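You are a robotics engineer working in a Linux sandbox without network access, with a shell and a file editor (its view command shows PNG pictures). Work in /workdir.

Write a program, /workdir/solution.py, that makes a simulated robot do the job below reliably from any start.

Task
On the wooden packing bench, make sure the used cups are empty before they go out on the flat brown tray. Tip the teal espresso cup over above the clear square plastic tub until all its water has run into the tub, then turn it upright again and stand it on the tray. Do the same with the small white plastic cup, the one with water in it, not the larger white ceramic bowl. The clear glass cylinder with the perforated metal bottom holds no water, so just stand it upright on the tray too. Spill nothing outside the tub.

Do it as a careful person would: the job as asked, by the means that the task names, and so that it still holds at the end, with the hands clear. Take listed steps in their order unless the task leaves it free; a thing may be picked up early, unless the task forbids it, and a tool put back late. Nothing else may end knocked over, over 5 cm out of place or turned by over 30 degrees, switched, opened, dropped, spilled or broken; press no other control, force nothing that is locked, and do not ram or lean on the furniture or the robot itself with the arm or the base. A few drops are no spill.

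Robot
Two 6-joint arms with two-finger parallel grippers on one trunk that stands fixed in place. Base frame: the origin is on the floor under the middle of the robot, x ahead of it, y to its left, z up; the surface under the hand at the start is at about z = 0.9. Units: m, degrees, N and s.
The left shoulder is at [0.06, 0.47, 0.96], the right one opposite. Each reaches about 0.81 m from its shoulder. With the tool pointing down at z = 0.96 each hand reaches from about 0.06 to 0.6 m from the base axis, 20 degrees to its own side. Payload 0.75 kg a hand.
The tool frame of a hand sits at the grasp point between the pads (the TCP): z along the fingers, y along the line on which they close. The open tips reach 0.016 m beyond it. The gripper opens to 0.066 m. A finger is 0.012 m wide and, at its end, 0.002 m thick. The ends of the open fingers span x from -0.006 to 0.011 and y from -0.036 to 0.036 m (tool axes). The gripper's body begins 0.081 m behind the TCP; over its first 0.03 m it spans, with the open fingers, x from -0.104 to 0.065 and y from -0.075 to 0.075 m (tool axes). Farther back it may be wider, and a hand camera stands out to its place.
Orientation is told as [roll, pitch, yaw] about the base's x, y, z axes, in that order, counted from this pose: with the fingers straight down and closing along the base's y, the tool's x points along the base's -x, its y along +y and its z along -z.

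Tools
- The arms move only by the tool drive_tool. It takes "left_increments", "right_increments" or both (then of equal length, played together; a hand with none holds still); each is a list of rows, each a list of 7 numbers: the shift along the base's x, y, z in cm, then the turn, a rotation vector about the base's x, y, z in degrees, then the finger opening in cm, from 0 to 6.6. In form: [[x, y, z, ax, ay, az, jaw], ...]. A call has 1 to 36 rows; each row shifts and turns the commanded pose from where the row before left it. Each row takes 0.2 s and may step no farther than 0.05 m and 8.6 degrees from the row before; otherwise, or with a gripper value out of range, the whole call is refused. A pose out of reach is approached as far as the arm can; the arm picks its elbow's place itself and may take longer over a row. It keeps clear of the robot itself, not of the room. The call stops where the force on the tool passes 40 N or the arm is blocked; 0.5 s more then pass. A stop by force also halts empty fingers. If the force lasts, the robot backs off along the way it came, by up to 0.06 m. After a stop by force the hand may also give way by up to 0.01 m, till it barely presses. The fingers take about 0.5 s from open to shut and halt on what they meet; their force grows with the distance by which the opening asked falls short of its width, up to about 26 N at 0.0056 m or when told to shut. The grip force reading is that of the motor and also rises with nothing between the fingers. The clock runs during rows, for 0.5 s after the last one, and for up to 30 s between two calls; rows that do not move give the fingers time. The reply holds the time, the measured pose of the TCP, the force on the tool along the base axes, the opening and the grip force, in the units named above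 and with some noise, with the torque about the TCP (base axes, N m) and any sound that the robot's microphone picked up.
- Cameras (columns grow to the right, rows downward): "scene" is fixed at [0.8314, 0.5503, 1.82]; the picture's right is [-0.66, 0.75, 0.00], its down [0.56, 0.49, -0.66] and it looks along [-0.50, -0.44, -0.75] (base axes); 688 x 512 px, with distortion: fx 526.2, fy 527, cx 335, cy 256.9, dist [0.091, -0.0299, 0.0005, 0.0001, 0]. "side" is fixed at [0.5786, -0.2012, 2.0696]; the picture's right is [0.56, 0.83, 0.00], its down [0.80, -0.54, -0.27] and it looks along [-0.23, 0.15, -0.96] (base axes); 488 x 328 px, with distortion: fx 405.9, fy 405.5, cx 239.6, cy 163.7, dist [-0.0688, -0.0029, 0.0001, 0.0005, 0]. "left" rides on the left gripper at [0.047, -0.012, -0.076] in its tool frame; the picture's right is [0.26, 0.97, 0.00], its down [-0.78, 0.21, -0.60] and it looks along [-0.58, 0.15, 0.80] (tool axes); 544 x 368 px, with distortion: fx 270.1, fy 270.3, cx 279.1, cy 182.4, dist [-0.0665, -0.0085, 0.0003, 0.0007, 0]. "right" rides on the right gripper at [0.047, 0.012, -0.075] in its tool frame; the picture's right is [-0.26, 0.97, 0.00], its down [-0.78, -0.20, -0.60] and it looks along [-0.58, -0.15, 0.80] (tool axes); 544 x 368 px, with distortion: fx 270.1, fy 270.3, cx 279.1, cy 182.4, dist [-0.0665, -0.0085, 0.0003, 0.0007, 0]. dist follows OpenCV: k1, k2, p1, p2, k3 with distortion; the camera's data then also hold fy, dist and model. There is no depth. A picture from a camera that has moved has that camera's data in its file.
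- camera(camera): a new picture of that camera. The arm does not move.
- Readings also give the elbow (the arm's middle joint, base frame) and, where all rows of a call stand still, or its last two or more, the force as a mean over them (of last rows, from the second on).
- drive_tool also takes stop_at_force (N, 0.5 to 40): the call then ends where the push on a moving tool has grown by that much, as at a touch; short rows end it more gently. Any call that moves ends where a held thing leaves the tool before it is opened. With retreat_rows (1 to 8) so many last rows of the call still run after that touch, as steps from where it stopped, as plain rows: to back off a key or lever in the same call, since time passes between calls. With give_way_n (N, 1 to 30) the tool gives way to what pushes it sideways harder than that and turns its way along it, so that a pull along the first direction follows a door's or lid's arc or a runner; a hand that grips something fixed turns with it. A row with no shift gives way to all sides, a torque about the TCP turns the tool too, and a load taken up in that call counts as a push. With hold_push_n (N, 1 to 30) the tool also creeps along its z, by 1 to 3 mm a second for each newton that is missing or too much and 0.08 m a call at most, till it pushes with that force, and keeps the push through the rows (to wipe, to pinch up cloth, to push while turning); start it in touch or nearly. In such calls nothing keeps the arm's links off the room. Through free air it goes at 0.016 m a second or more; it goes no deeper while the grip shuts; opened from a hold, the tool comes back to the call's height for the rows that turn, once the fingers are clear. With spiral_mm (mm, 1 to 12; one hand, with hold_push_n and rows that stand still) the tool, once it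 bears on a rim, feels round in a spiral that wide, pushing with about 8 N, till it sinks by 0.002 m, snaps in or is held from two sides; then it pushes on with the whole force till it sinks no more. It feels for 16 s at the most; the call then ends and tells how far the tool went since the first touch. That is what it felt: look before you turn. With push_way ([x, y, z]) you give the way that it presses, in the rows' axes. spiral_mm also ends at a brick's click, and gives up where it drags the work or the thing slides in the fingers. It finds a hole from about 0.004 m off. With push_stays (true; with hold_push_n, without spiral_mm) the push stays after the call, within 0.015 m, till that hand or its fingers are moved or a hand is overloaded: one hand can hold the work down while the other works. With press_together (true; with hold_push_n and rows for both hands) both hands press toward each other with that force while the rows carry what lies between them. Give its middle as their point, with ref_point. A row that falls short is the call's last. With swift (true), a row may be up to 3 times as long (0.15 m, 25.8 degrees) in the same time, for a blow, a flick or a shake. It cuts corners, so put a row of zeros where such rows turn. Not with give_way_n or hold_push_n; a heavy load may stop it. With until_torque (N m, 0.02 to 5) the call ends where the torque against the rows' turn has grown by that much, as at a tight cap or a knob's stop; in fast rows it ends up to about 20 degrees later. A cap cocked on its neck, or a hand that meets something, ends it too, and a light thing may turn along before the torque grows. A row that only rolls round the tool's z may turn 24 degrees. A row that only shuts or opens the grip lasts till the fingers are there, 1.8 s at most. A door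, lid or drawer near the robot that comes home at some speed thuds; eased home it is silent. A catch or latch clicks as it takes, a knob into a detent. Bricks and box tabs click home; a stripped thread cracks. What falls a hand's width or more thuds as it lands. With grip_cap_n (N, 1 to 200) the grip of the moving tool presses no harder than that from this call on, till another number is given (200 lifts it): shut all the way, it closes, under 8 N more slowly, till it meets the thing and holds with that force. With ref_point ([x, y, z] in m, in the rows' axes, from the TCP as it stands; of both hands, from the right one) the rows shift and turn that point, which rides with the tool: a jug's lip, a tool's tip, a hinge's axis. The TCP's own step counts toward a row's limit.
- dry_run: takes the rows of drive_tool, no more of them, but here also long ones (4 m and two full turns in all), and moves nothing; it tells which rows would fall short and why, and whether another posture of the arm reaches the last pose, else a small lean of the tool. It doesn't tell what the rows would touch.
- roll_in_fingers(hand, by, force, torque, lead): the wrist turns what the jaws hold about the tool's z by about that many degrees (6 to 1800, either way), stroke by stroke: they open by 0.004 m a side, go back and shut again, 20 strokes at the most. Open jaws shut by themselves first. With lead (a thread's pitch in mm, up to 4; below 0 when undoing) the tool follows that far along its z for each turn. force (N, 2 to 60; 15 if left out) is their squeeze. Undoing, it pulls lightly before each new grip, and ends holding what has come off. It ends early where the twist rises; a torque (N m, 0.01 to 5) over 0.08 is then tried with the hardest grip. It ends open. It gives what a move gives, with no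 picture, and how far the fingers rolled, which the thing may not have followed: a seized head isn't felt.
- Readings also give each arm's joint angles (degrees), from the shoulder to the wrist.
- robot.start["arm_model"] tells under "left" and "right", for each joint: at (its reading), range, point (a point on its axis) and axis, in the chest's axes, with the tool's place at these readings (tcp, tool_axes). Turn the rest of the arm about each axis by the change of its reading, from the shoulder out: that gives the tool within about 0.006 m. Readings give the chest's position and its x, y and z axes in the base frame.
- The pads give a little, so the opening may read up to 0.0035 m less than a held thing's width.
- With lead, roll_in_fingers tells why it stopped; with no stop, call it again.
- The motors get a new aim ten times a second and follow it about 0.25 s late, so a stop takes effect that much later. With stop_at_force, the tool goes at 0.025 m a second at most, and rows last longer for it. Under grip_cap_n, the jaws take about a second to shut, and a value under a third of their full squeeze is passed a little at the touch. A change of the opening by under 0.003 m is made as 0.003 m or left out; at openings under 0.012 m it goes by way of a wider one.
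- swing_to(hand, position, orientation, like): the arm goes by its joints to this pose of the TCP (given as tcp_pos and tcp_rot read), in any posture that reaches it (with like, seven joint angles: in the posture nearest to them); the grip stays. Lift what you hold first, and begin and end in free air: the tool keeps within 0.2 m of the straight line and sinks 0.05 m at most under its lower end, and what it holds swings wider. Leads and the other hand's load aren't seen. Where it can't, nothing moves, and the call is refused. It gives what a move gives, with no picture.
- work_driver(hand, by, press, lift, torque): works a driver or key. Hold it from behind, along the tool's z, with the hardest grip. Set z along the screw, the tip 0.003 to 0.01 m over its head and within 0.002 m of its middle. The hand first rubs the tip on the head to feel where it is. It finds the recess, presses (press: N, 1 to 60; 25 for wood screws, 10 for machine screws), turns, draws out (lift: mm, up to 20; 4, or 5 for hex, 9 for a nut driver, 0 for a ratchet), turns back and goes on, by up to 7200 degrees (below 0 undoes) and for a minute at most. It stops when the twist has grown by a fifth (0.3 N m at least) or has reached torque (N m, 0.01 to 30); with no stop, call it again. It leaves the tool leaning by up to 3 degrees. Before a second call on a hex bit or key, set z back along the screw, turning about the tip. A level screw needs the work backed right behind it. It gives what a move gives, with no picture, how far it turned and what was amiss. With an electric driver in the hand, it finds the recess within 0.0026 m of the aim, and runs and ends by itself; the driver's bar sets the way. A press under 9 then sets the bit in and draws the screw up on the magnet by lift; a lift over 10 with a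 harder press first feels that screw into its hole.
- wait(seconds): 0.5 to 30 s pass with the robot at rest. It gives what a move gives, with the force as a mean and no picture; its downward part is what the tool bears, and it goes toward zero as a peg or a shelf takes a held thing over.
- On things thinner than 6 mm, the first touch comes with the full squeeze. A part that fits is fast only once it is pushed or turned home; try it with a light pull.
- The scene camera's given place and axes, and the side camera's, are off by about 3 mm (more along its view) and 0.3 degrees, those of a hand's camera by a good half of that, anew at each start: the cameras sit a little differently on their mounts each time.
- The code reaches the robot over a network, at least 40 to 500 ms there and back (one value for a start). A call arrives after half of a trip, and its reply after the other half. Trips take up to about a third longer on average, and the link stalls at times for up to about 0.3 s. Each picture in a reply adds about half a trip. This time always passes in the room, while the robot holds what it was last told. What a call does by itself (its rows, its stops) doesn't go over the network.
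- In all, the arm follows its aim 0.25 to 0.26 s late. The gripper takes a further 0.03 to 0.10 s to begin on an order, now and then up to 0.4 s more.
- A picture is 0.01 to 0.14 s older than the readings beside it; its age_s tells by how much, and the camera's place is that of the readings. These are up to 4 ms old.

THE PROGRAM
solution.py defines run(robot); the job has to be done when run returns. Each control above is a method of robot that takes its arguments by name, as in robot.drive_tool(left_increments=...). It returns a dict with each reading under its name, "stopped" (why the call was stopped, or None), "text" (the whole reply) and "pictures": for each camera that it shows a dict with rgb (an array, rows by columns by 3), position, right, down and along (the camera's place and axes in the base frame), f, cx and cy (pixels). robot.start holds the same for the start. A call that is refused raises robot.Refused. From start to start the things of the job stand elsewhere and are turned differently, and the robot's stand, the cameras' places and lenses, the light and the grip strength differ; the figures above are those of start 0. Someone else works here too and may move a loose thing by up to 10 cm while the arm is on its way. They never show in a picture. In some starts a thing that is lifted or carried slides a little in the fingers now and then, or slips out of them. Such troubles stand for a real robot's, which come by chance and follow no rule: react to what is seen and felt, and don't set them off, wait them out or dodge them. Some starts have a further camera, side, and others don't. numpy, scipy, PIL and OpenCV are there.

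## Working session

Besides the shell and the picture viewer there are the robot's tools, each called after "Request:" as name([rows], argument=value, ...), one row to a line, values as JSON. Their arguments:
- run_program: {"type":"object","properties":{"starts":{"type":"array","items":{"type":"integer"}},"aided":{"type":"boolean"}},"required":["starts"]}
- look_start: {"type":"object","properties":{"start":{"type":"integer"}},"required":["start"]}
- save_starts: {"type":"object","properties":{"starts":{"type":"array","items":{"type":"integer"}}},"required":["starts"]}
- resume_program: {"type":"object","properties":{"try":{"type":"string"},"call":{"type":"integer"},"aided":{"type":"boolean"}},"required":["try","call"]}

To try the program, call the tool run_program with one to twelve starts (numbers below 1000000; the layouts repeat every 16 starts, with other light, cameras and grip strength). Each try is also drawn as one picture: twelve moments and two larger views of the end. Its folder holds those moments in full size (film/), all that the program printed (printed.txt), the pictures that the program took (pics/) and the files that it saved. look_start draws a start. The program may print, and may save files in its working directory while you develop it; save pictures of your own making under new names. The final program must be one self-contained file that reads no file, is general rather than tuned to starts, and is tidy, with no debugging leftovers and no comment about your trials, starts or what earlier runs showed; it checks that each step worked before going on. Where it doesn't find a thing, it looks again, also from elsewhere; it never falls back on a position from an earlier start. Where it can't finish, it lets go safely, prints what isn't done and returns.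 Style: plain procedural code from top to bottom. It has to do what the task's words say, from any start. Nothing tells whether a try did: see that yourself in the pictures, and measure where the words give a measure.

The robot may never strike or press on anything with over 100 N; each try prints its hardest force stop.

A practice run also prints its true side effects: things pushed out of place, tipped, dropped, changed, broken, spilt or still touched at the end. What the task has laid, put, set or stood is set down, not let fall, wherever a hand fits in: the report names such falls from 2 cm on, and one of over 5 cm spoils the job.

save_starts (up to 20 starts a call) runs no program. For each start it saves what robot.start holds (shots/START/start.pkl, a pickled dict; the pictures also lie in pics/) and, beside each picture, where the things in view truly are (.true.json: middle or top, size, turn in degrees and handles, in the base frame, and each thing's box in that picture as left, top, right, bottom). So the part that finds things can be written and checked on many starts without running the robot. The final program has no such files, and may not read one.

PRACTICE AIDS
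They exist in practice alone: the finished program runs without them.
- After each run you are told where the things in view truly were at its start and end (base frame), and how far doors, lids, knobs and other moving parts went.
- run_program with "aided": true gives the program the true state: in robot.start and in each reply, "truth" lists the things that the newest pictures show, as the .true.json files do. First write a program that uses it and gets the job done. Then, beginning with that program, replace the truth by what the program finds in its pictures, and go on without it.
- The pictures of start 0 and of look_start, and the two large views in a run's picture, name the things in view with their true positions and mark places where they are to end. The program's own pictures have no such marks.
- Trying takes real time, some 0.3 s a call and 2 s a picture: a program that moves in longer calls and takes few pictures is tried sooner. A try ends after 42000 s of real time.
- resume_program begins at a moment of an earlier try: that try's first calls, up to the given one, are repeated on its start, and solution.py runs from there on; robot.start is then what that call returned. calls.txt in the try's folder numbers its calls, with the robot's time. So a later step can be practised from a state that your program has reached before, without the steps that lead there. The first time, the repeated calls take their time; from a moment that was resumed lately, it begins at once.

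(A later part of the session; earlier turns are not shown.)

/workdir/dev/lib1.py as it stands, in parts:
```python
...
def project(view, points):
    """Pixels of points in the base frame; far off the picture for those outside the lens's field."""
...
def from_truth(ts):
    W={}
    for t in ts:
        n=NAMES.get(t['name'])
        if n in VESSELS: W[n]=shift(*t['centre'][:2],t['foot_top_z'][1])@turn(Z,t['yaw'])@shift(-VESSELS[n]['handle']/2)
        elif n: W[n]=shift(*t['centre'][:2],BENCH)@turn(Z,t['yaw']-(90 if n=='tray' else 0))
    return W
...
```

```bash
cd /workdir; cat dev/p1_see.py dev/data.py dev/train.py dev/fit.py dev/sp.py dev/pr.py dev/mock.py dev/tp.py dev/sn.py dev/vw.py dev/mk.sh; ls runs; ls runs/013_start1 runs/013_start1/film; cat runs/013_start1/calls.txt | head -70
```

```text
# ---------------------------------------------------------------- seeing

def project(view, points):
    """Pixels of points in the base frame; far off the picture for those outside the lens's field."""
    ray = (points - view["position"]) @ np.array([view["right"], view["down"], view["along"]]).T
    x, y = np.moveaxis(ray[..., :2] / np.maximum(ray[..., 2:], 1e-3), -1, 0)
    k1, k2, p1, p2, _ = view["dist"]
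    r2 = np.minimum(x * x + y * y, 2.5)
    gain = 1 + r2 * (k1 + r2 * k2)
    column = view["f"] * (x * gain + 2 * p1 * x * y + p2 * (r2 + 2 * x * x)) + view["cx"]
    row = view["fy"] * (y * gain + 2 * p2 * x * y + p1 * (r2 + 2 * y * y)) + view["cy"]
    return np.clip(column, -9, 9999).astype(np.float32), np.clip(row, -9, 9999).astype(np.float32)


def ramp(values, low, high):
    return np.clip((values - low) / (high - low), 0, 1)


def tones(rgb):
    """Per pixel: blue over red, green over red, and brightness, all as logarithms."""
    red, green, blue = np.moveaxis(np.log(rgb.astype(np.float32) + 8), -1, 0)
    return np.stack([blue - red, green - red, np.maximum(red, green)], -1)


def wood_tone(picture):
    """The tones of the bare bench, which tell this camera's colour cast."""
    points = np.stack(np.meshgrid(np.arange(0.3, 0.8, 0.01), np.arange(-0.7, 0.7, 0.01), [BENCH]), -1)[:, :, 0]
    samples = tones(cv2.remap(picture["rgb"], *project(picture, points), cv2.INTER_NEAREST)).reshape(-1, 3)
    return np.median(samples[samples[:, 2] > np.percentile(samples[:, 2], 95) - 0.3], 0)


def colours(view, points, cell):
    """How pale, teal and bright the picture is at these points, compared with the wood."""
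    blur = 0.4 * cell * view["f"] / np.linalg.norm(points.mean((0, 1)) - view["position"])
    rgb = cv2.remap(cv2.GaussianBlur(view["rgb"], (0, 0), blur), *project(view, points), cv2.INTER_LINEAR)
    pale, green, bright = np.moveaxis(tones(rgb) - view["wood"].astype(np.float32), -1, 0)
    return pale, green - 0.4 * pale, bright


def layers(view, grid, z):
    """Colour and edge maps of the level plane at height z; zero where a dark arm or nothing is seen."""
    pale, teal, bright = colours(view, np.dstack([grid, np.full(grid.shape[:2], z)]), CELL)
    lit = ramp(bright + 2 * np.maximum(teal - 0.1, 0), -1.05, -0.75)
    clear = cv2.erode(lit, np.ones((5, 5)))
    slopes = np.array([np.gradient(cv2.GaussianBlur(tone, (0, 0), 0.8)) for tone in (pale, teal, 0.5 * bright)])
    slope = slopes[:, 0] + 1j * slopes[:, 1]
    power = cv2.GaussianBlur((np.abs(slope) ** 2).sum(0), (0, 0), 1)
    line = ndimage.gaussian_filter((slope**2).sum(0), 0.7) / (power + 0.012**2)
    white = lit * ramp(pale, 0.2, 0.4) * ramp(np.abs(teal), 0.16, 0.08)
    return {
        "line": line * clear,
        "edge": -slope[0] / (np.abs(slope[0]) + 0.02) * clear,
        "wood": lit * ramp(pale, 0.2, 0.08),
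        "misty": lit * ramp(pale, 0.08, 0.2) * ramp(pale, 0.55, 0.4) * ramp(bright, -0.5, -0.25),
        "white": white,
        "grey": white * ramp(bright, -0.1, -0.35),
        "teal": lit * ramp(teal, 0.02, 0.14),
        "brown": lit * ramp(teal + 0.2 * bright, -0.05, -0.11) * ramp(pale, 0.45, 0.3),
    }


def stencil(layer, region, distance):
    """Weights that average a layer inside, on or round a shape, given the signed distance from it."""
    weights = {"in": ramp(distance, 0, -0.004), "on": np.exp(-(distance / 0.0025) ** 2),
               "round": ramp(np.abs(distance - 0.009), 0.006, 0.004)}[region]
    weights = weights / weights.sum((1, 2), keepdims=True)
    if layer in ("line", "edge"):
        across, along = np.gradient(distance / CELL, axis=(1, 2))
        weights = weights * (across + 1j * along) ** (2 if layer == "line" else 1)
    return weights.astype(np.complex64)


import pickle,glob,json,re,os,numpy as np,builtins
from lib1 import from_truth
def shots():
    for s in sorted(int(x) for x in os.listdir('/workdir/shots')):
        d=pickle.load(open(f'/workdir/shots/{s}/start.pkl','rb'))
        ts={}
        for c in d['pictures']:
            j=json.load(open(f'/workdir/shots/{s}/pics/000_{c}.true.json'))
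            for t in (j if isinstance(j,list) else j['things']): ts[t['name']]=t
        yield s,d,from_truth(ts.values())
def snaps(pat,runs='00[89]_*'):
    for f in sorted(glob.glob(f'/workdir/runs/{runs}/snap_*.pkl')):
        if re.search(pat,os.path.basename(f)):
            d=pickle.load(open(f,'rb')); d['f']=f[14:]; d['W']=from_truth(d['seen'].values()); yield d
from data import *
from lib1 import *
import sys,time
from scipy.optimize import minimize
PL={"espresso cup":[(0.056,0.0295,0.0295),(0.004,0.022,0.022)],"white cup":[(0.045,0.032,0.032),(0.004,0.024,0.024)],"glass":[(0.085,0.035,0.035),(0.004,0.034,0.034)],
"tub":[(0.095,TUB_HALF,TUB_CORNER),(0.003,TUB_FOOT_HALF,TUB_CORNER)],"tray":[(0.014,TRAY_HALF,0.02)]}
TERMS=[('line','on'),('edge','on'),('wood','in'),('wood','round'),('misty','in'),('white','in'),('white','round'),('grey','in'),('teal','in'),('teal','on'),('brown','in'),('brown','round')]
def feats(n,v,grid,yaw):
    rows,cols=(fft.fftfreq(s,1/s)*CELL for s in grid.shape[:2]); t=((rows[:,None]+1j*cols)*np.exp(-1j*np.radians(yaw)))[None]
    out=[]
    for h,half,c in PL[n]:
        M=layers(v,grid,BENCH+h); d=box_distance(np.stack([t.real,t.imag],-1),half,c)
        for l,r in TERMS: out.append(fft.ifft2(fft.fft2(M[l].astype('c8'))*fft.fft2(stencil(l,r,d)[0]).conj()).real)
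    return np.stack(out,-1)
def mkgrid(c,hx,hy):
    nx,ny=(fft.next_fast_len(int(2*h/CELL)) for h in(hx,hy))
    return np.stack(np.meshgrid((np.arange(nx)-nx//2)*CELL+c[0],(np.arange(ny)-ny//2)*CELL+c[1],indexing='ij'),-1)
WOOD={}
def wood(run,cam):
    s=int(run.split('start')[1].split('/')[0])
    if (s,cam) not in WOOD: WOOD[s,cam]=wood_tone(pickle.load(open(f'/workdir/shots/{s}/start.pkl','rb'))['pictures'][cam])
    return WOOD[s,cam]
def cases(n):
    for s,d,W in shots():
        for c in('scene','side'):
            if n in W and (c=='scene' or s<32): yield f'{s}{c}',dict(d['pictures'][c],wood=wood_tone(d['pictures'][c])),W,None,.012
    pat={'espresso cup':'right_esp','white cup':'right_whi','glass':'left_(gl|at)','tub':'_entry|right_dry','tray':'_g?above'}[n]
    for d in snaps(pat):
        yield d['f'][9:-4].replace('/snap',''),dict(d['pic'],wood=wood(d['f'],d['cam'])),d['W'],d['W'][n][:2,3],.02 if d['cam'] in('left','right') else .012
if __name__=='__main__':
  n=sys.argv[1]; D=[]
  for tag,v,W,c,tol in cases(n):
    g=mkgrid((.45,0),.36,.8) if c is None else mkgrid(c,*[.13+np.max(PL[n][0][1])+.02]*2)
    F=feats(n,v,g,bearing(W[n][:3,0]))
    d=np.linalg.norm(g-W[n][:2,3],axis=-1)
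    ok=(np.min([np.linalg.norm(g-S[:2],axis=-1) for S in SHOULDER.values()],0)<.68)&(g[...,0]>.24)&(g[...,0]<.68)&(abs(g[...,1])<.66) if c is None else d<.13
    if n!='espresso cup' and n in VESSELS and 'espresso cup' in W: ok&=np.linalg.norm(g-W['espresso cup'][:2,3],axis=-1)>.05
    if n=='glass' and 'white cup' in W: ok&=np.linalg.norm(g-W['white cup'][:2,3],axis=-1)>.05
    neg=ok&(d>tol+.005); 
    k=F[...,0]+F[...,1]+F[...,-len(TERMS)]+F[...,1-len(TERMS)]; k=k+(F[...,[4,5,9,10]].sum(-1) if n!='tray' else F[...,10])*.3
    neg&=(k>np.percentile(k[neg],80))|(np.random.rand(*k.shape)<.02)
    D.append((tag,F[d<tol].astype('f2'),(g-W[n][:2,3])[d<tol].astype('f4'),F[neg].astype('f2'),g[neg].astype('f4')))
  pickle.dump(D,open(f'/tmp/F_{n[:3]}.pkl','wb'))
import sys,pickle,numpy as np
from train import PL,TERMS
from scipy.optimize import minimize
n=sys.argv[1]; l1=float(sys.argv[2]); D=pickle.load(open(f'/tmp/F_{n[:3]}.pkl','rb'))
names=[f'{"top" if i==0 else "foot"}:{l}/{r}' for i in range(len(PL[n])) for l,r in TERMS]
D=[(t,P.astype('f4'),e,N.astype('f4'),g) for t,P,e,N,g in D]
sign=np.array([{'line/on':1,'edge/on':1,'wood/in':-1,'wood/round':1,'white/round':-1,'brown/round':-1}.get(k.split(':')[1],0) for k in names])
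w=np.array([1. if 'line' in k or 'edge' in k else 0 for k in names]); b=0
def report(w,show=8):
    R=[]
    for t,P,e,N,g in D:
        p=P@w; q=N@w; R.append((p.max()-q.max(),p.max(),q.max(),t,(e[p.argmax()]*1000).round(),g[q.argmax()].round(2)))
    R.sort(key=lambda r:r[0]); 
    print('pos',np.percentile([r[1] for r in R],[0,5,25,50,100]).round(2),'neg',np.percentile([r[2] for r in R],[0,50,75,95,100]).round(2),'wrong',sum(r[0]<0 for r in R),'of',len(R))
    for r in R[:show]: print('  %.2f pos %.2f neg %.2f'%r[:3],*r[3:])
if len(sys.argv)>3:
    w=np.zeros(len(names))
    for a in sys.argv[3:]: k,v=a.split('='); w[names.index(k)]=float(v)
    report(w); sys.exit()
NEG=[]
for it in range(7):
    POS=np.array([P[(P@w).argmax()] for t,P,e,N,g in D]); NEG+= [N[(N@w).argsort()[-1:]] for t,P,e,N,g in D]; NG=np.vstack(NEG)
    def f(x):
        ww=x[:len(names)]-x[len(names):-1]; p=POS@ww+x[-1]; q=NG@ww+x[-1]
        hp=np.clip(1-p,0,None); hq=np.clip(1+q,0,None); hub=lambda h:np.where(h<1,h*h/2,h-.5)
        L=hub(hp).mean()+3*hub(hq).mean()+l1*x[:-1].sum()+l1*.2*(ww@ww)
        gp=-np.minimum(hp,1)/len(p); gq=3*np.minimum(hq,1)/len(q); gw=gp@POS+gq@NG+l1*.4*ww
        return L,np.concatenate([gw+l1,-gw+l1,[gp.sum()+gq.sum()]])
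    bd=[(0,0 if s<0 else None) for s in sign]+[(0,0 if s>0 else None) for s in sign]+[(None,None)]
    x=minimize(f,np.zeros(2*len(names)+1),jac=True,bounds=bd,method='L-BFGS-B').x; w=x[:len(names)]-x[len(names):-1]
print(n,' '.join(f'{k}={v:.2f}' for k,v in zip(names,w) if abs(v)>.02),'b',x[-1].round(2)); report(w)
# start vs end pictures round the tub
from data import *
from lib1 import *
import sys
rows=[]
for run in sys.argv[2:]:
    R=glob.glob(f'/workdir/runs/{sys.argv[1]}_start{run}')[0]; r=[]
    for cam in('scene','side'):
        d=pickle.load(open(glob.glob(f'{R}/snap_*_{cam}_final.pkl')[0],'rb')); W=from_truth(d['seen'].values())
        a=cv2.imread(glob.glob(f'{R}/pics/000_{cam}.png')[0]); b=d['pic']['rgb'][...,::-1]
        u,v=[int(x) for x in project(d['pic'],W['tub'][:3,3]+[0,0,.03])]; h=110 if cam=='scene' else 90
        for im in (b,cv2.absdiff(cv2.GaussianBlur(a,(0,0),.6),cv2.GaussianBlur(np.ascontiguousarray(b),(0,0),.6)).clip(0,50)*5):
            r.append(cv2.resize(cv2.getRectSubPix(np.ascontiguousarray(im),(2*h,2*h),(u,v)),(400,400),interpolation=cv2.INTER_CUBIC))
    r=np.hstack(r); cv2.putText(r,run,(4,20),0,.7,(0,255,0),2); rows.append(r)
cv2.imwrite('m1.png',np.vstack(rows))
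# true cup pose in the pour against the tub, per run
from data import *
from lib1 import *
import sys
runs=sys.argv[1]; cur=None
for d in snaps('_right_(tublow|espmid|espend|whimid|whiend)',runs):
    n=d['extra']['name']; hold=d['extra']['hold']; T=tool_pose({'reading':d['r']},'right'); C=T@np.linalg.inv(hold)
    t=d['seen'][n]; v=VESSELS[n]; off=np.array(t['centre'])-d['W']['tub'][:3,3]
    pts=apply(C,circle(v['rim'],0,72)); lip=pts[pts[:,2].argmin()]
    hd=np.linalg.inv(hold)
    mid=apply(C,np.array([[v['handle']/2,0,-v['height']/2]]))[0]; e=(np.array(t['centre'])-mid)
    key=(d['f'].split('/')[0],n)
    if key!=cur: print('\n',key[0],n[:3],end=' '); cur=key
    print(f"| t{np.degrees(np.arccos(C[2,2])):.0f}/{t['tilt']} lip {((lip+e-d['W']['tub'][:3,3])*1000).round().astype(int)} e{(e*1000).round().astype(int)}",end='')
# kinematic smoke test: python3 mock.py START...
import sys,pickle,json,os,runpy,numpy as np,copy,time
from scipy.spatial.transform import Rotation as R
class M:
    class Refused(Exception): pass
    def __init__(s,n):
        s.start=pickle.load(open(f'/workdir/shots/{n}/start.pkl','rb')); ts={}
        for c in s.start['pictures']:
            j=json.load(open(f'/workdir/shots/{n}/pics/000_{c}.true.json'))
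            for t in (j if isinstance(j,list) else j['things']): ts[t['name']]=t
        s.start['truth']=list(ts.values()); s.r=copy.deepcopy({k:v for k,v in s.start.items() if k!='pictures'}); s.r['text']=''; s.r['stopped']=None; s.held={}
    def drive_tool(s,**k):
        for h in('left','right'):
            rows=k.get(h+'_increments') or []
            assert len(rows)<=36
            for row in rows:
                assert np.linalg.norm(row[:3])<=5 and np.linalg.norm(row[3:6])<=8.6 and 0<=row[6]<=6.6+1e-9,row
                p=np.array(s.r[h+'_tcp_pos'])+np.array(row[:3])/100; q=R.from_rotvec(row[3:6],degrees=True)*R.from_euler('xyz',s.r[h+'_tcp_rot'],degrees=True)
                s.r[h+'_tcp_pos']=p.round(6).tolist(); s.r[h+'_tcp_rot']=q.as_euler('xyz',degrees=True).round(4).tolist(); s.r[h+'_finger_gap']=max(row[6]/100,.003); s.r['time_s']+=.2
                if row[6]==0 and h not in s.held:
                    t=min(s.r['truth'],key=lambda t:np.linalg.norm(np.subtract(t['centre'],p))); s.held[h]=(t,q.inv().apply(np.subtract(t['centre'],p)),q,t['yaw'])
                if row[6]>0: s.held.pop(h,None)
                if h in s.held:
                    t,o,q0,y=s.held[h]; t['centre']=(p+q.apply(o)).tolist(); t['yaw']=y+(q*q0.inv()).as_euler('xyz',degrees=True)[2]
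        s.r['time_s']=round(s.r['time_s']+.7,1); return copy.deepcopy(s.r)
    def wait(s,seconds): s.r['time_s']+=seconds; return copy.deepcopy(s.r)
    def camera(s,camera): s.r['time_s']+=.2; return dict(pictures={camera:s.start['pictures'][camera]},truth=copy.deepcopy(s.r['truth']))
os.makedirs('/tmp/mock',exist_ok=True); os.chdir('/tmp/mock')
for n in sys.argv[1:]:
    m=M(n); t=time.time(); runpy.run_path('/workdir/solution.py')['run'](m); print(n,'robot s',round(m.r['time_s']),'cpu',round(time.time()-t,1))
    os.system('rm -f /tmp/mock/*.pkl')
from data import *
from lib1 import *
import sys,time
S=[int(a) for a in sys.argv[1:]] or range(16)
def reach(h,T): return np.linalg.norm(T[...,:3,3]-HAND*T[...,:3,2]-SHOULDER[h],axis=-1).max()
for s,d,W in shots():
    if s not in S: continue
    t0=time.time(); out=[]
    todo=list(VESSELS)
    for n in VESSELS:
        todo.remove(n); h=hand_for(W[n]); full=n!='glass'; kf=best_spots(todo,W)
        hold,lip=plan_pinch(h,n,W,full,kf); O={k:v for k,v in W.items() if k!=n}; G=W[n]@hold
        sl=np.degrees(np.arccos(-hold[2,2])); txt=f"{n[:3]} sl{sl:.0f} pick r{reach(h,G@shift(z=-.08)):.2f} c{clearance(G,hand_balls(JAW_AJAR),O)*1e3:.0f}"
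        if full:
            c,path,E=plan_pour(h,n,hold,lip,O); txt+=f" pour{lip} {c:.0f} r{max(reach(h,path),reach(h,E)):.3f} c{clearance(path,loaded_balls(n,hold),O).min()*1e3:.0f}"
        c,P=plan_stand(h,n,hold,O,kf); W[n]=P@np.linalg.inv(hold)
        m=TRAY_HALF-abs(local(W['tray'],W[n][:3,3])[:2])-VESSELS[n]['foot']
        out.append(txt+f" stand {c:.0f} r{reach(h,shift(z=.03)@P):.3f} c{clearance(P,loaded_balls(n,hold,JAW_AJAR),O)*1e3:.0f} m{m.min()*1e3:.0f}")
    print(s,' | '.join(out),'%.1fs'%(time.time()-t0))
import sys,glob,pickle,cv2,numpy as np,re,os
run,pat,cols=sys.argv[1],sys.argv[2],int(sys.argv[3]); flip=len(sys.argv)>4
ims=[]
for f in sorted(glob.glob(run+'/snap_*.pkl')):
    if not re.search(pat,os.path.basename(f)): continue
    d=pickle.load(open(f,'rb')); im=np.ascontiguousarray(d['pic']['rgb'][...,::-1])
    if flip: im=np.ascontiguousarray(im[::-1,::-1])
    cv2.putText(im,os.path.basename(f)[5:-4],(4,16),0,.55,(0,255,0),2); ims.append(im)
H=max(i.shape[0] for i in ims);W=max(i.shape[1] for i in ims)
M=np.zeros(((len(ims)+cols-1)//cols*H,cols*W,3),np.uint8)
for k,i in enumerate(ims): M[k//cols*H:k//cols*H+i.shape[0],k%cols*W:k%cols*W+i.shape[1]]=i
cv2.imwrite('/workdir/dev/m1.png',M)
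from train import *
import sys
rows=[]
for a in sys.argv[2:]:
    n={'e':'espresso cup','w':'white cup','g':'glass','t':'tub','y':'tray'}[a[0]]; s,num=a[1:].split('_')
    f=glob.glob(f'/workdir/runs/{sys.argv[1]}_start{s}/snap_{int(num):03d}_*')[0]; d=pickle.load(open(f,'rb')); W=from_truth(d['seen'].values())
    v=dict(d['pic'],wood=wood(f,d['cam'])); g=mkgrid(W[n][:2,3],*[.12 if n in VESSELS else .16 if n=='tub' else .26]*2)
    r=[cv2.resize(np.ascontiguousarray(v['rgb'][::-1,::-1,::-1]),(355,240),interpolation=cv2.INTER_AREA)]
    h=PL[n][0 if n!='glass' else 1][0]; M=layers(v,g,BENCH+h); P=np.dstack([g,np.full(g.shape[:2],BENCH+h)])
    pale,teal,br=colours(v,P,CELL)
    G=lambda *a:cv2.resize((np.clip(np.dstack(a if len(a)==3 else a*3),0,1)*255).astype('u1')[::-1,::-1],(240,240))
    L=M['line']; hsv=G(np.angle(L)/np.pi*.35+.35,np.ones(L.shape),abs(L))
    r+=[G(pale/.8+.1),G(teal/.5+.5),G(br/2+.7),cv2.cvtColor(hsv,cv2.COLOR_HSV2BGR),G(M['white'],M['teal'],M['wood'])]
    r=np.hstack(r); cv2.putText(r,a,(4,16),0,.55,(0,255,0),2); rows.append(r)
cv2.imwrite('m1.png',np.vstack(rows))
cd /workdir/dev; cat p0_head.py looks.py p1_see.py p2_plan.py p3_move.py logw.py > lib1.py; echo "print=_bi.print" >> lib1.py
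003_start0
004_start2
005_start2
006_start2
007_start7
008_start1
008_start14
008_start4
008_start9
009_start10
009_start11
009_start12
009_start13
009_start15
009_start16
009_start18
009_start23
009_start3
009_start5
009_start6
009_start8
010_start10
012_start0
012_start1
012_start10
012_start11
012_start12
012_start18
012_start2
012_start23
012_start3
012_start4
012_start8
012_start9
013_start0
013_start1
013_start10
013_start12
013_start18
013_start23
013_start3
013_start9
runs/013_start1:
calls.txt
film
film.png
log.txt
moves.pkl
pics
printed.txt
snap_002_right_espfar.pkl
snap_003_scene_espfar.pkl
snap_004_side_espfar.pkl
snap_006_right_espnear.pkl
snap_007_scene_espnear.pkl
snap_008_side_espnear.pkl
snap_010_right_espat.pkl
snap_011_scene_espat.pkl
snap_012_side_espat.pkl
snap_015_right_tubhover.pkl
snap_016_scene_tubhover.pkl
snap_017_side_tubhover.pkl
snap_019_right_tublow.pkl
snap_020_scene_tublow.pkl
snap_021_side_tublow.pkl
snap_023_right_espmid.pkl
snap_024_scene_espmid.pkl
snap_025_side_espmid.pkl
snap_028_right_espend.pkl
snap_029_scene_espend.pkl
snap_030_side_espend.pkl
snap_033_right_traabove.pkl
snap_034_scene_traabove.pkl
snap_035_side_traabove.pkl
snap_039_right_espleft.pkl
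snap_040_scene_espleft.pkl
snap_041_side_espleft.pkl
snap_043_right_whifar.pkl
snap_044_scene_whifar.pkl
snap_045_side_whifar.pkl
snap_047_right_whinear.pkl
snap_048_scene_whinear.pkl
snap_049_side_whinear.pkl
snap_051_right_whiat.pkl
snap_052_scene_whiat.pkl
snap_053_side_whiat.pkl
snap_056_right_tubhover.pkl
snap_057_scene_tubhover.pkl
snap_058_side_tubhover.pkl
snap_060_right_tublow.pkl
snap_061_scene_tublow.pkl
snap_062_side_tublow.pkl
snap_064_right_whimid.pkl
snap_065_scene_whimid.pkl
snap_066_side_whimid.pkl
snap_069_right_whiend.pkl
snap_070_scene_whiend.pkl
snap_071_side_whiend.pkl
snap_074_right_traabove.pkl
snap_075_scene_traabove.pkl
snap_076_side_traabove.pkl
snap_080_right_whileft.pkl
snap_081_scene_whileft.pkl
snap_082_side_whileft.pkl
snap_085_left_glafar.pkl
snap_086_scene_glafar.pkl
snap_087_side_glafar.pkl
snap_089_left_glanear.pkl
snap_090_scene_glanear.pkl
snap_091_side_glanear.pkl
snap_093_left_glaat.pkl
snap_094_scene_glaat.pkl
snap_095_side_glaat.pkl
snap_098_left_traabove.pkl
snap_099_scene_traabove.pkl
snap_100_side_traabove.pkl
snap_104_left_glaleft.pkl
snap_105_scene_glaleft.pkl
snap_106_side_glaleft.pkl
snap_108_scene_final.pkl
snap_109_side_final.pkl
solution.py

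runs/013_start1/film:
00_0s.png
01_10s.png
02_26s.png
03_33s.png
04_49s.png
05_61s.png
06_71s.png
07_83s.png
08_99s.png
09_106s.png
10_124s.png
11_130s.png
1 3.2 s drive_tool
2 3.4 s camera
3 3.8 s camera
4 4.2 s camera
5 6.3 s drive_tool
6 6.6 s camera
7 6.9 s camera
8 7.3 s camera
9 9.4 s drive_tool
10 9.6 s camera
11 10.0 s camera
12 10.4 s camera
13 11.8 s drive_tool
14 15.4 s drive_tool
15 15.7 s camera
16 16.1 s camera
17 16.4 s camera
18 20.3 s drive_tool
19 20.6 s camera
20 20.9 s camera
21 21.3 s camera
22 26.4 s drive_tool
23 26.7 s camera
24 27.0 s camera
25 27.4 s camera
26 31.1 s drive_tool
27 32.5 s drive_tool
28 32.7 s camera
29 33.1 s camera
30 33.5 s camera
31 38.9 s drive_tool
32 42.1 s drive_tool
33 42.3 s camera
34 42.7 s camera
35 43.1 s camera
36 45.4 s drive_tool
37 47.4 s drive_tool
38 49.3 s drive_tool
39 49.6 s camera
40 49.9 s camera
41 50.3 s camera
42 53.7 s drive_tool
43 53.9 s camera
44 54.3 s camera
45 54.6 s camera
46 56.8 s drive_tool
47 57.0 s camera
48 57.4 s camera
49 57.8 s camera
50 59.9 s drive_tool
51 60.1 s camera
52 60.7 s camera
53 61.0 s camera
54 62.3 s drive_tool
55 65.7 s drive_tool
56 66.0 s camera
57 66.3 s camera
58 66.7 s camera
59 70.6 s drive_tool
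60 70.8 s camera
61 71.2 s camera
62 71.5 s camera
63 76.2 s drive_tool
64 76.4 s camera
65 76.9 s camera
66 77.3 s camera
67 81.0 s drive_tool
68 82.3 s drive_tool
69 82.5 s camera
70 82.9 s camera
```

```bash
cd /workdir/dev; cat > sq.py <<'E'
from data import *
from lib1 import *
import sys
rows=[]
cam=sys.argv[2]
for run in sys.argv[3:]:
    R=glob.glob(f'/workdir/runs/{sys.argv[1]}_start{run}')[0]; r=[]
    a=cv2.imread(f'{R}/pics/000_{cam}.png')
    for f in sorted(glob.glob(f'{R}/snap_*_{cam}_*.pkl')):
        if not re.search('mid|end|espleft|final',f): continue
        d=pickle.load(open(f,'rb')); W=from_truth(d['seen'].values())
        b=np.ascontiguousarray(d['pic']['rgb'][...,::-1])
        u,v=[int(x) for x in project(d['pic'],W['tub'][:3,3]+[0,0,.03])]; h=80 if cam=='scene' else 70
        im=cv2.resize(cv2.getRectSubPix(b,(2*h,2*h),(u,v)),(320,320),interpolation=cv2.INTER_CUBIC)
        cv2.putText(im,run+' '+d['tag'],(4,20),0,.6,(0,255,0),2); r.append(im)
    while len(r)<6: r.append(0*r[0])
    rows.append(np.hstack(r[:6]))
cv2.imwrite('m1.png',np.vstack(rows))
E
python3 sq.py 013 scene 1 3 18; cat ../runs/013_start1/printed.txt | tail -20
```

```text
espresso cup True
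white cup True
glass True
```

View /workdir/dev/m1.png

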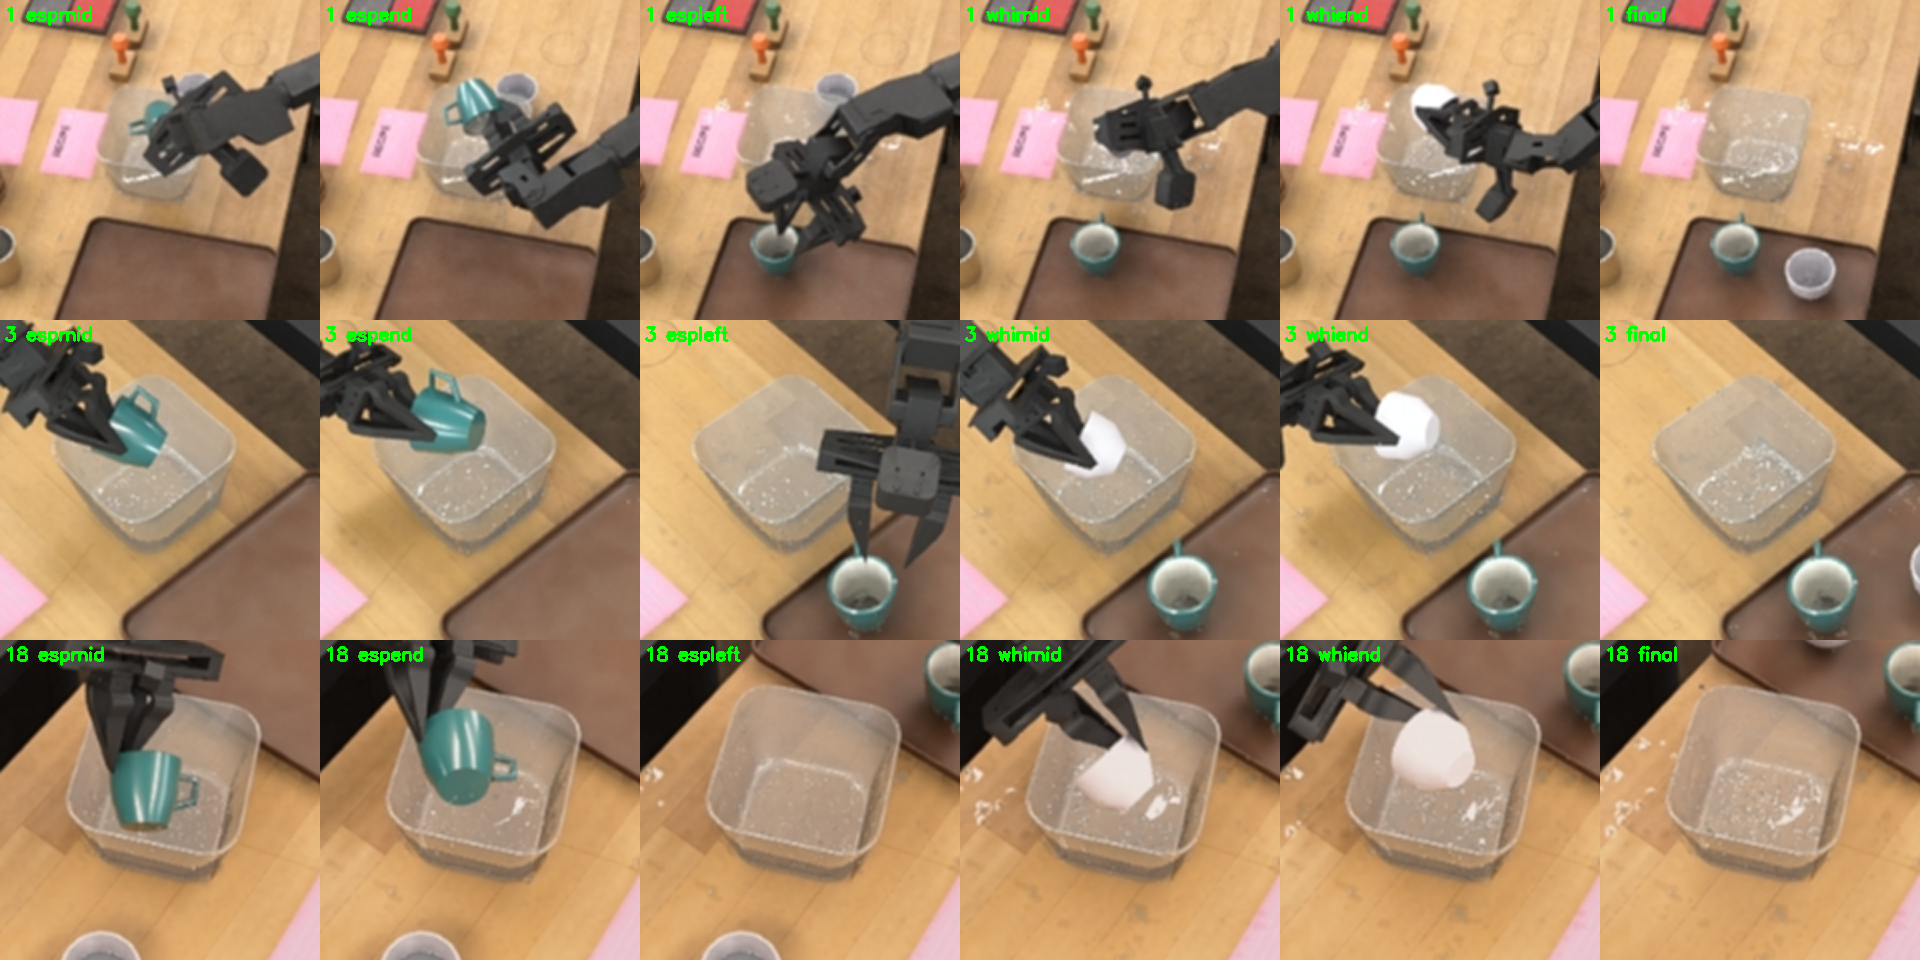

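```bash
cd /workdir/dev; cat > sq.py <<'E'
from data import *
from lib1 import *
import sys
rows=[]
pat=sys.argv[2]
for rc in sys.argv[3:]:
    run,cam=rc.split(':')
    R=glob.glob(f'/workdir/runs/{sys.argv[1]}_start{run}')[0]; r=[]
    a=cv2.imread(f'{R}/pics/000_{cam}.png')
    for f in sorted(glob.glob(f'{R}/snap_*_{cam}_*.pkl')):
        if not re.search(pat,f): continue
        d=pickle.load(open(f,'rb')); W=from_truth(d['seen'].values())
        b=np.ascontiguousarray(d['pic']['rgb'][...,::-1])
        u,v=[int(x) for x in project(d['pic'],W['tub'][:3,3]+[0,0,.03])]; h=110 if cam=='scene' else 90
        b=cv2.absdiff(cv2.GaussianBlur(a,(0,0),.6),cv2.GaussianBlur(b,(0,0),.6)).clip(0,42)*6
        im=cv2.resize(cv2.getRectSubPix(b,(2*h,2*h),(u,v)),(270,270),interpolation=cv2.INTER_CUBIC)
        cv2.putText(im,run+' '+d['tag'],(4,20),0,.6,(0,255,0),2); r.append(im)
    while len(r)<7: r.append(0*r[0])
    rows.append(np.hstack(r[:7]))
cv2.imwrite('m1.png',np.vstack(rows))
E
python3 sq.py 013 'espmid|espend|traabove|whifar|whimid|whiend' 1:scene 1:side 3:scene 3:side 18:scene 18:side
```

```text
(no output)
```

View /workdir/dev/m1.png

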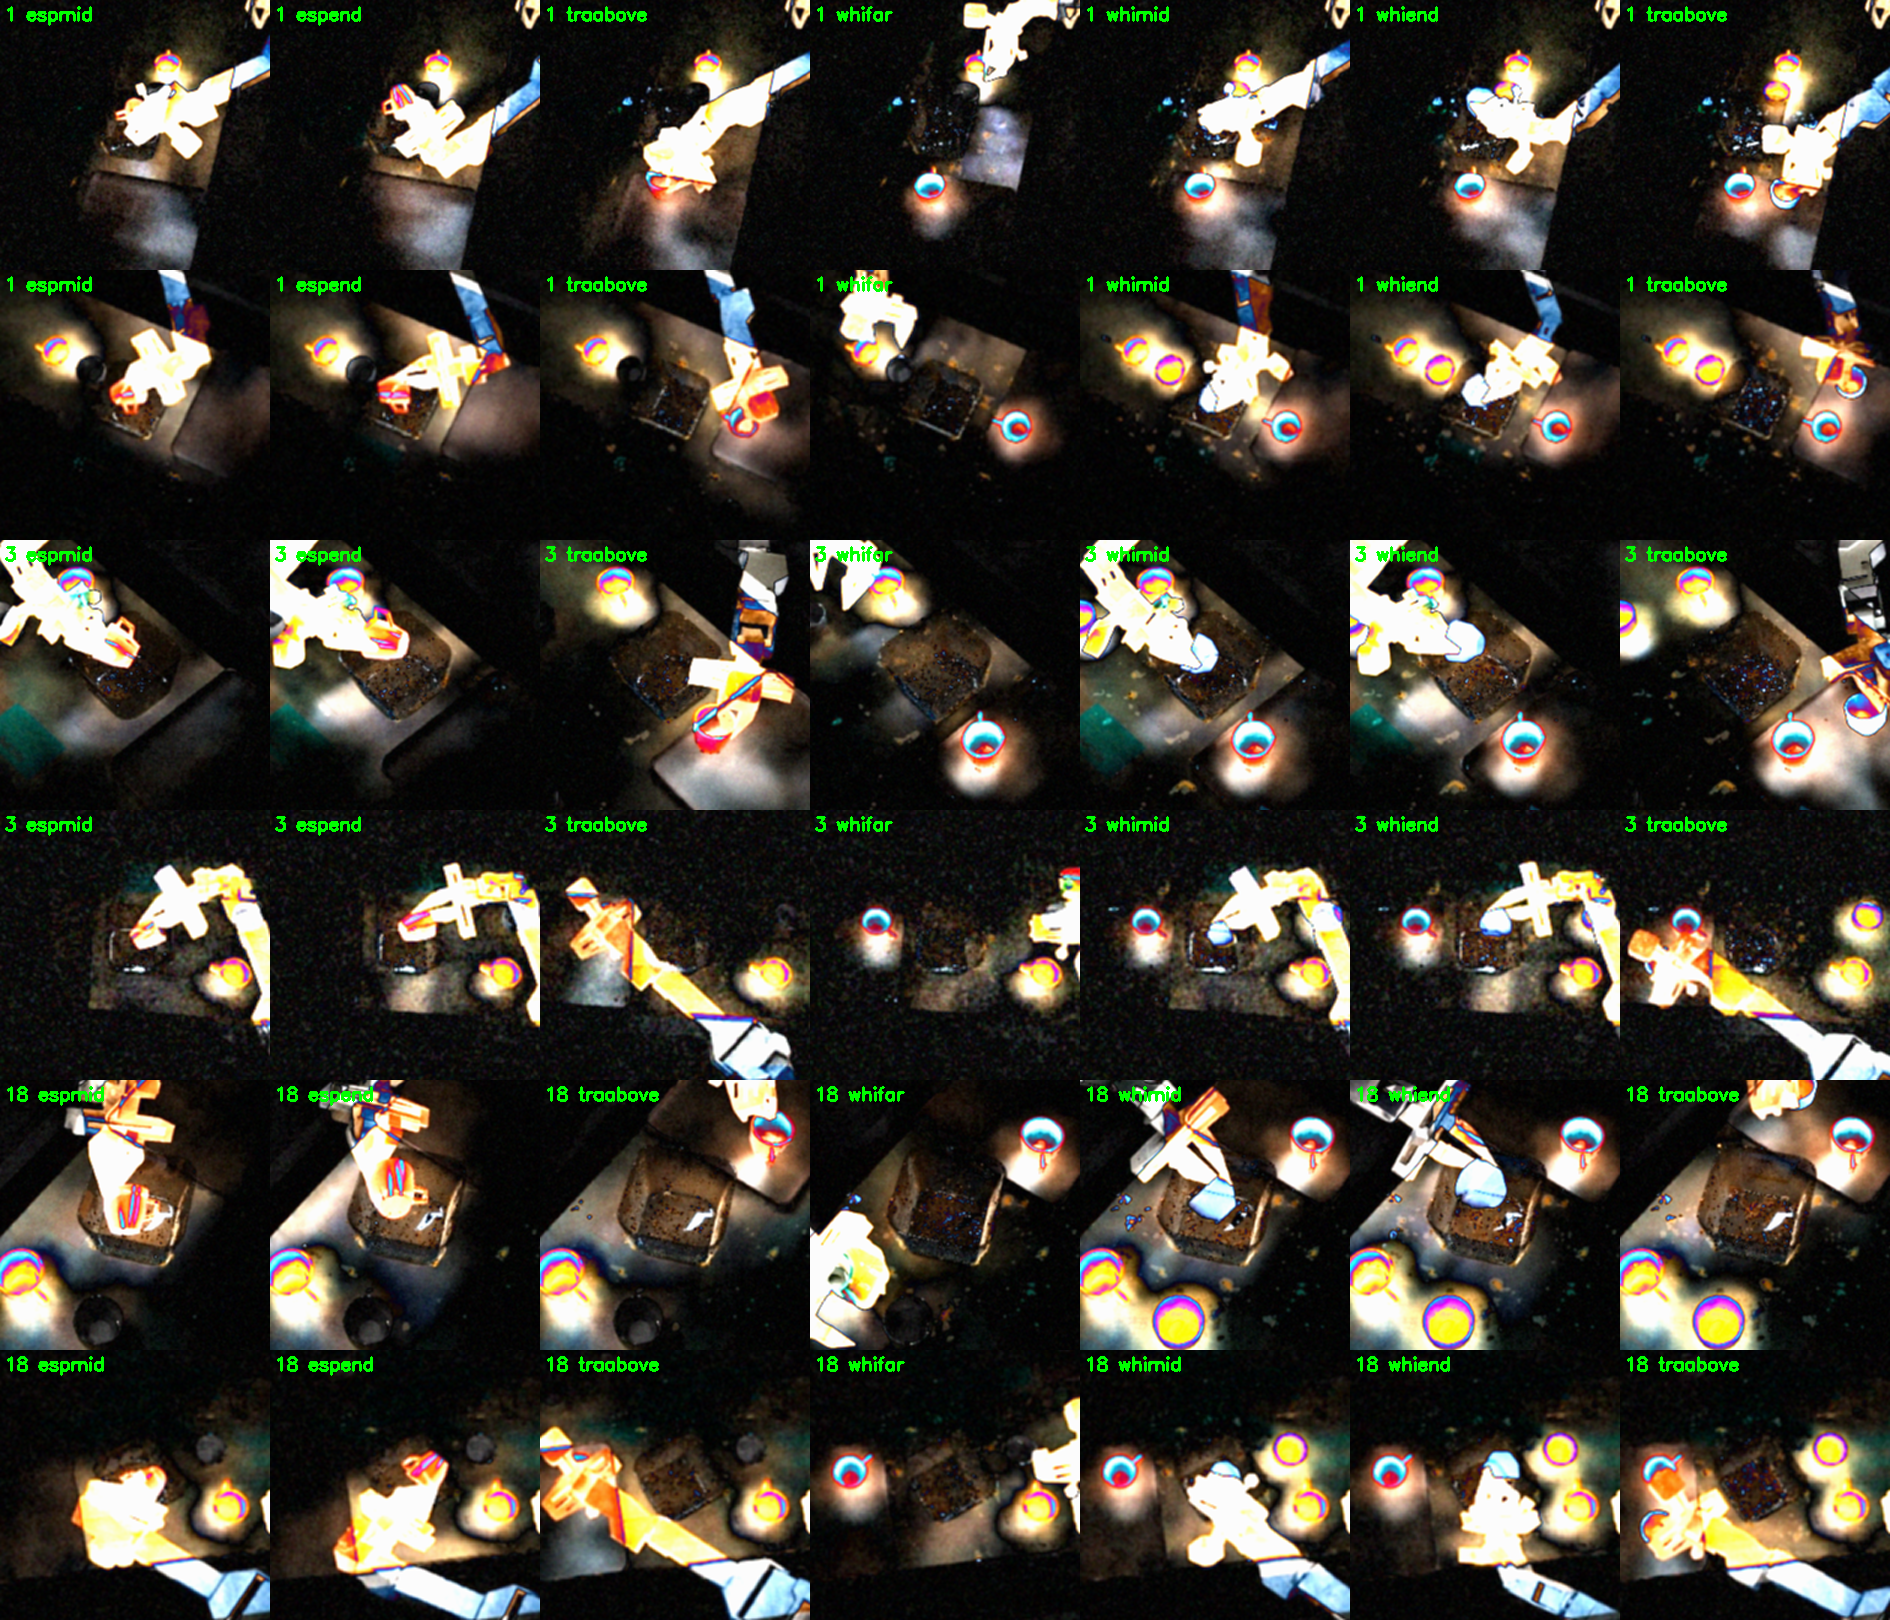

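```bash
cd /workdir/dev; cat > sq2.py <<'E'
from data import *
from lib1 import *
import sys
run,cam=sys.argv[2].split(':'); pat=sys.argv[3]; cols=int(sys.argv[4]); sz=1900//cols
R=glob.glob(f'/workdir/runs/{sys.argv[1]}_start{run}')[0]; r=[]
a=cv2.imread(f'{R}/pics/000_{cam}.png')
hp=lambda im:(lambda g:cv2.GaussianBlur(g,(0,0),.8)-cv2.GaussianBlur(g,(0,0),4))(np.log(im.astype('f4')+8)[...,1:].mean(-1))
for f in sorted(glob.glob(f'{R}/snap_*_{cam}_*.pkl')):
    if not re.search(pat,os.path.basename(f)): continue
    d=pickle.load(open(f,'rb')); W=from_truth(d['seen'].values())
    b=np.ascontiguousarray(d['pic']['rgb'][...,::-1])
    u,v=[int(x) for x in project(d['pic'],W['tub'][:3,3]+[0,0,.03])]; h=130 if cam=='scene' else 90
    b=((hp(b)-hp(a))*1800+128).clip(0,255).astype('u1')
    im=cv2.cvtColor(cv2.resize(cv2.getRectSubPix(b,(2*h,2*h),(u,v)),(sz,sz),interpolation=cv2.INTER_CUBIC),cv2.COLOR_GRAY2BGR)
    cv2.putText(im,f"{run} {d['tag']} {d['r']['time_s']}",(4,20),0,.6,(0,255,0),2); r.append(im)
while len(r)%cols: r.append(0*r[0])
cv2.imwrite('m1.png',np.vstack([np.hstack(r[i:i+cols]) for i in range(0,len(r),cols)]))
E
python3 sq2.py 013 18:scene 'tub|mid|end|above|left.pkl|whi|glafar|final' 5
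```

```text
(no output)
```

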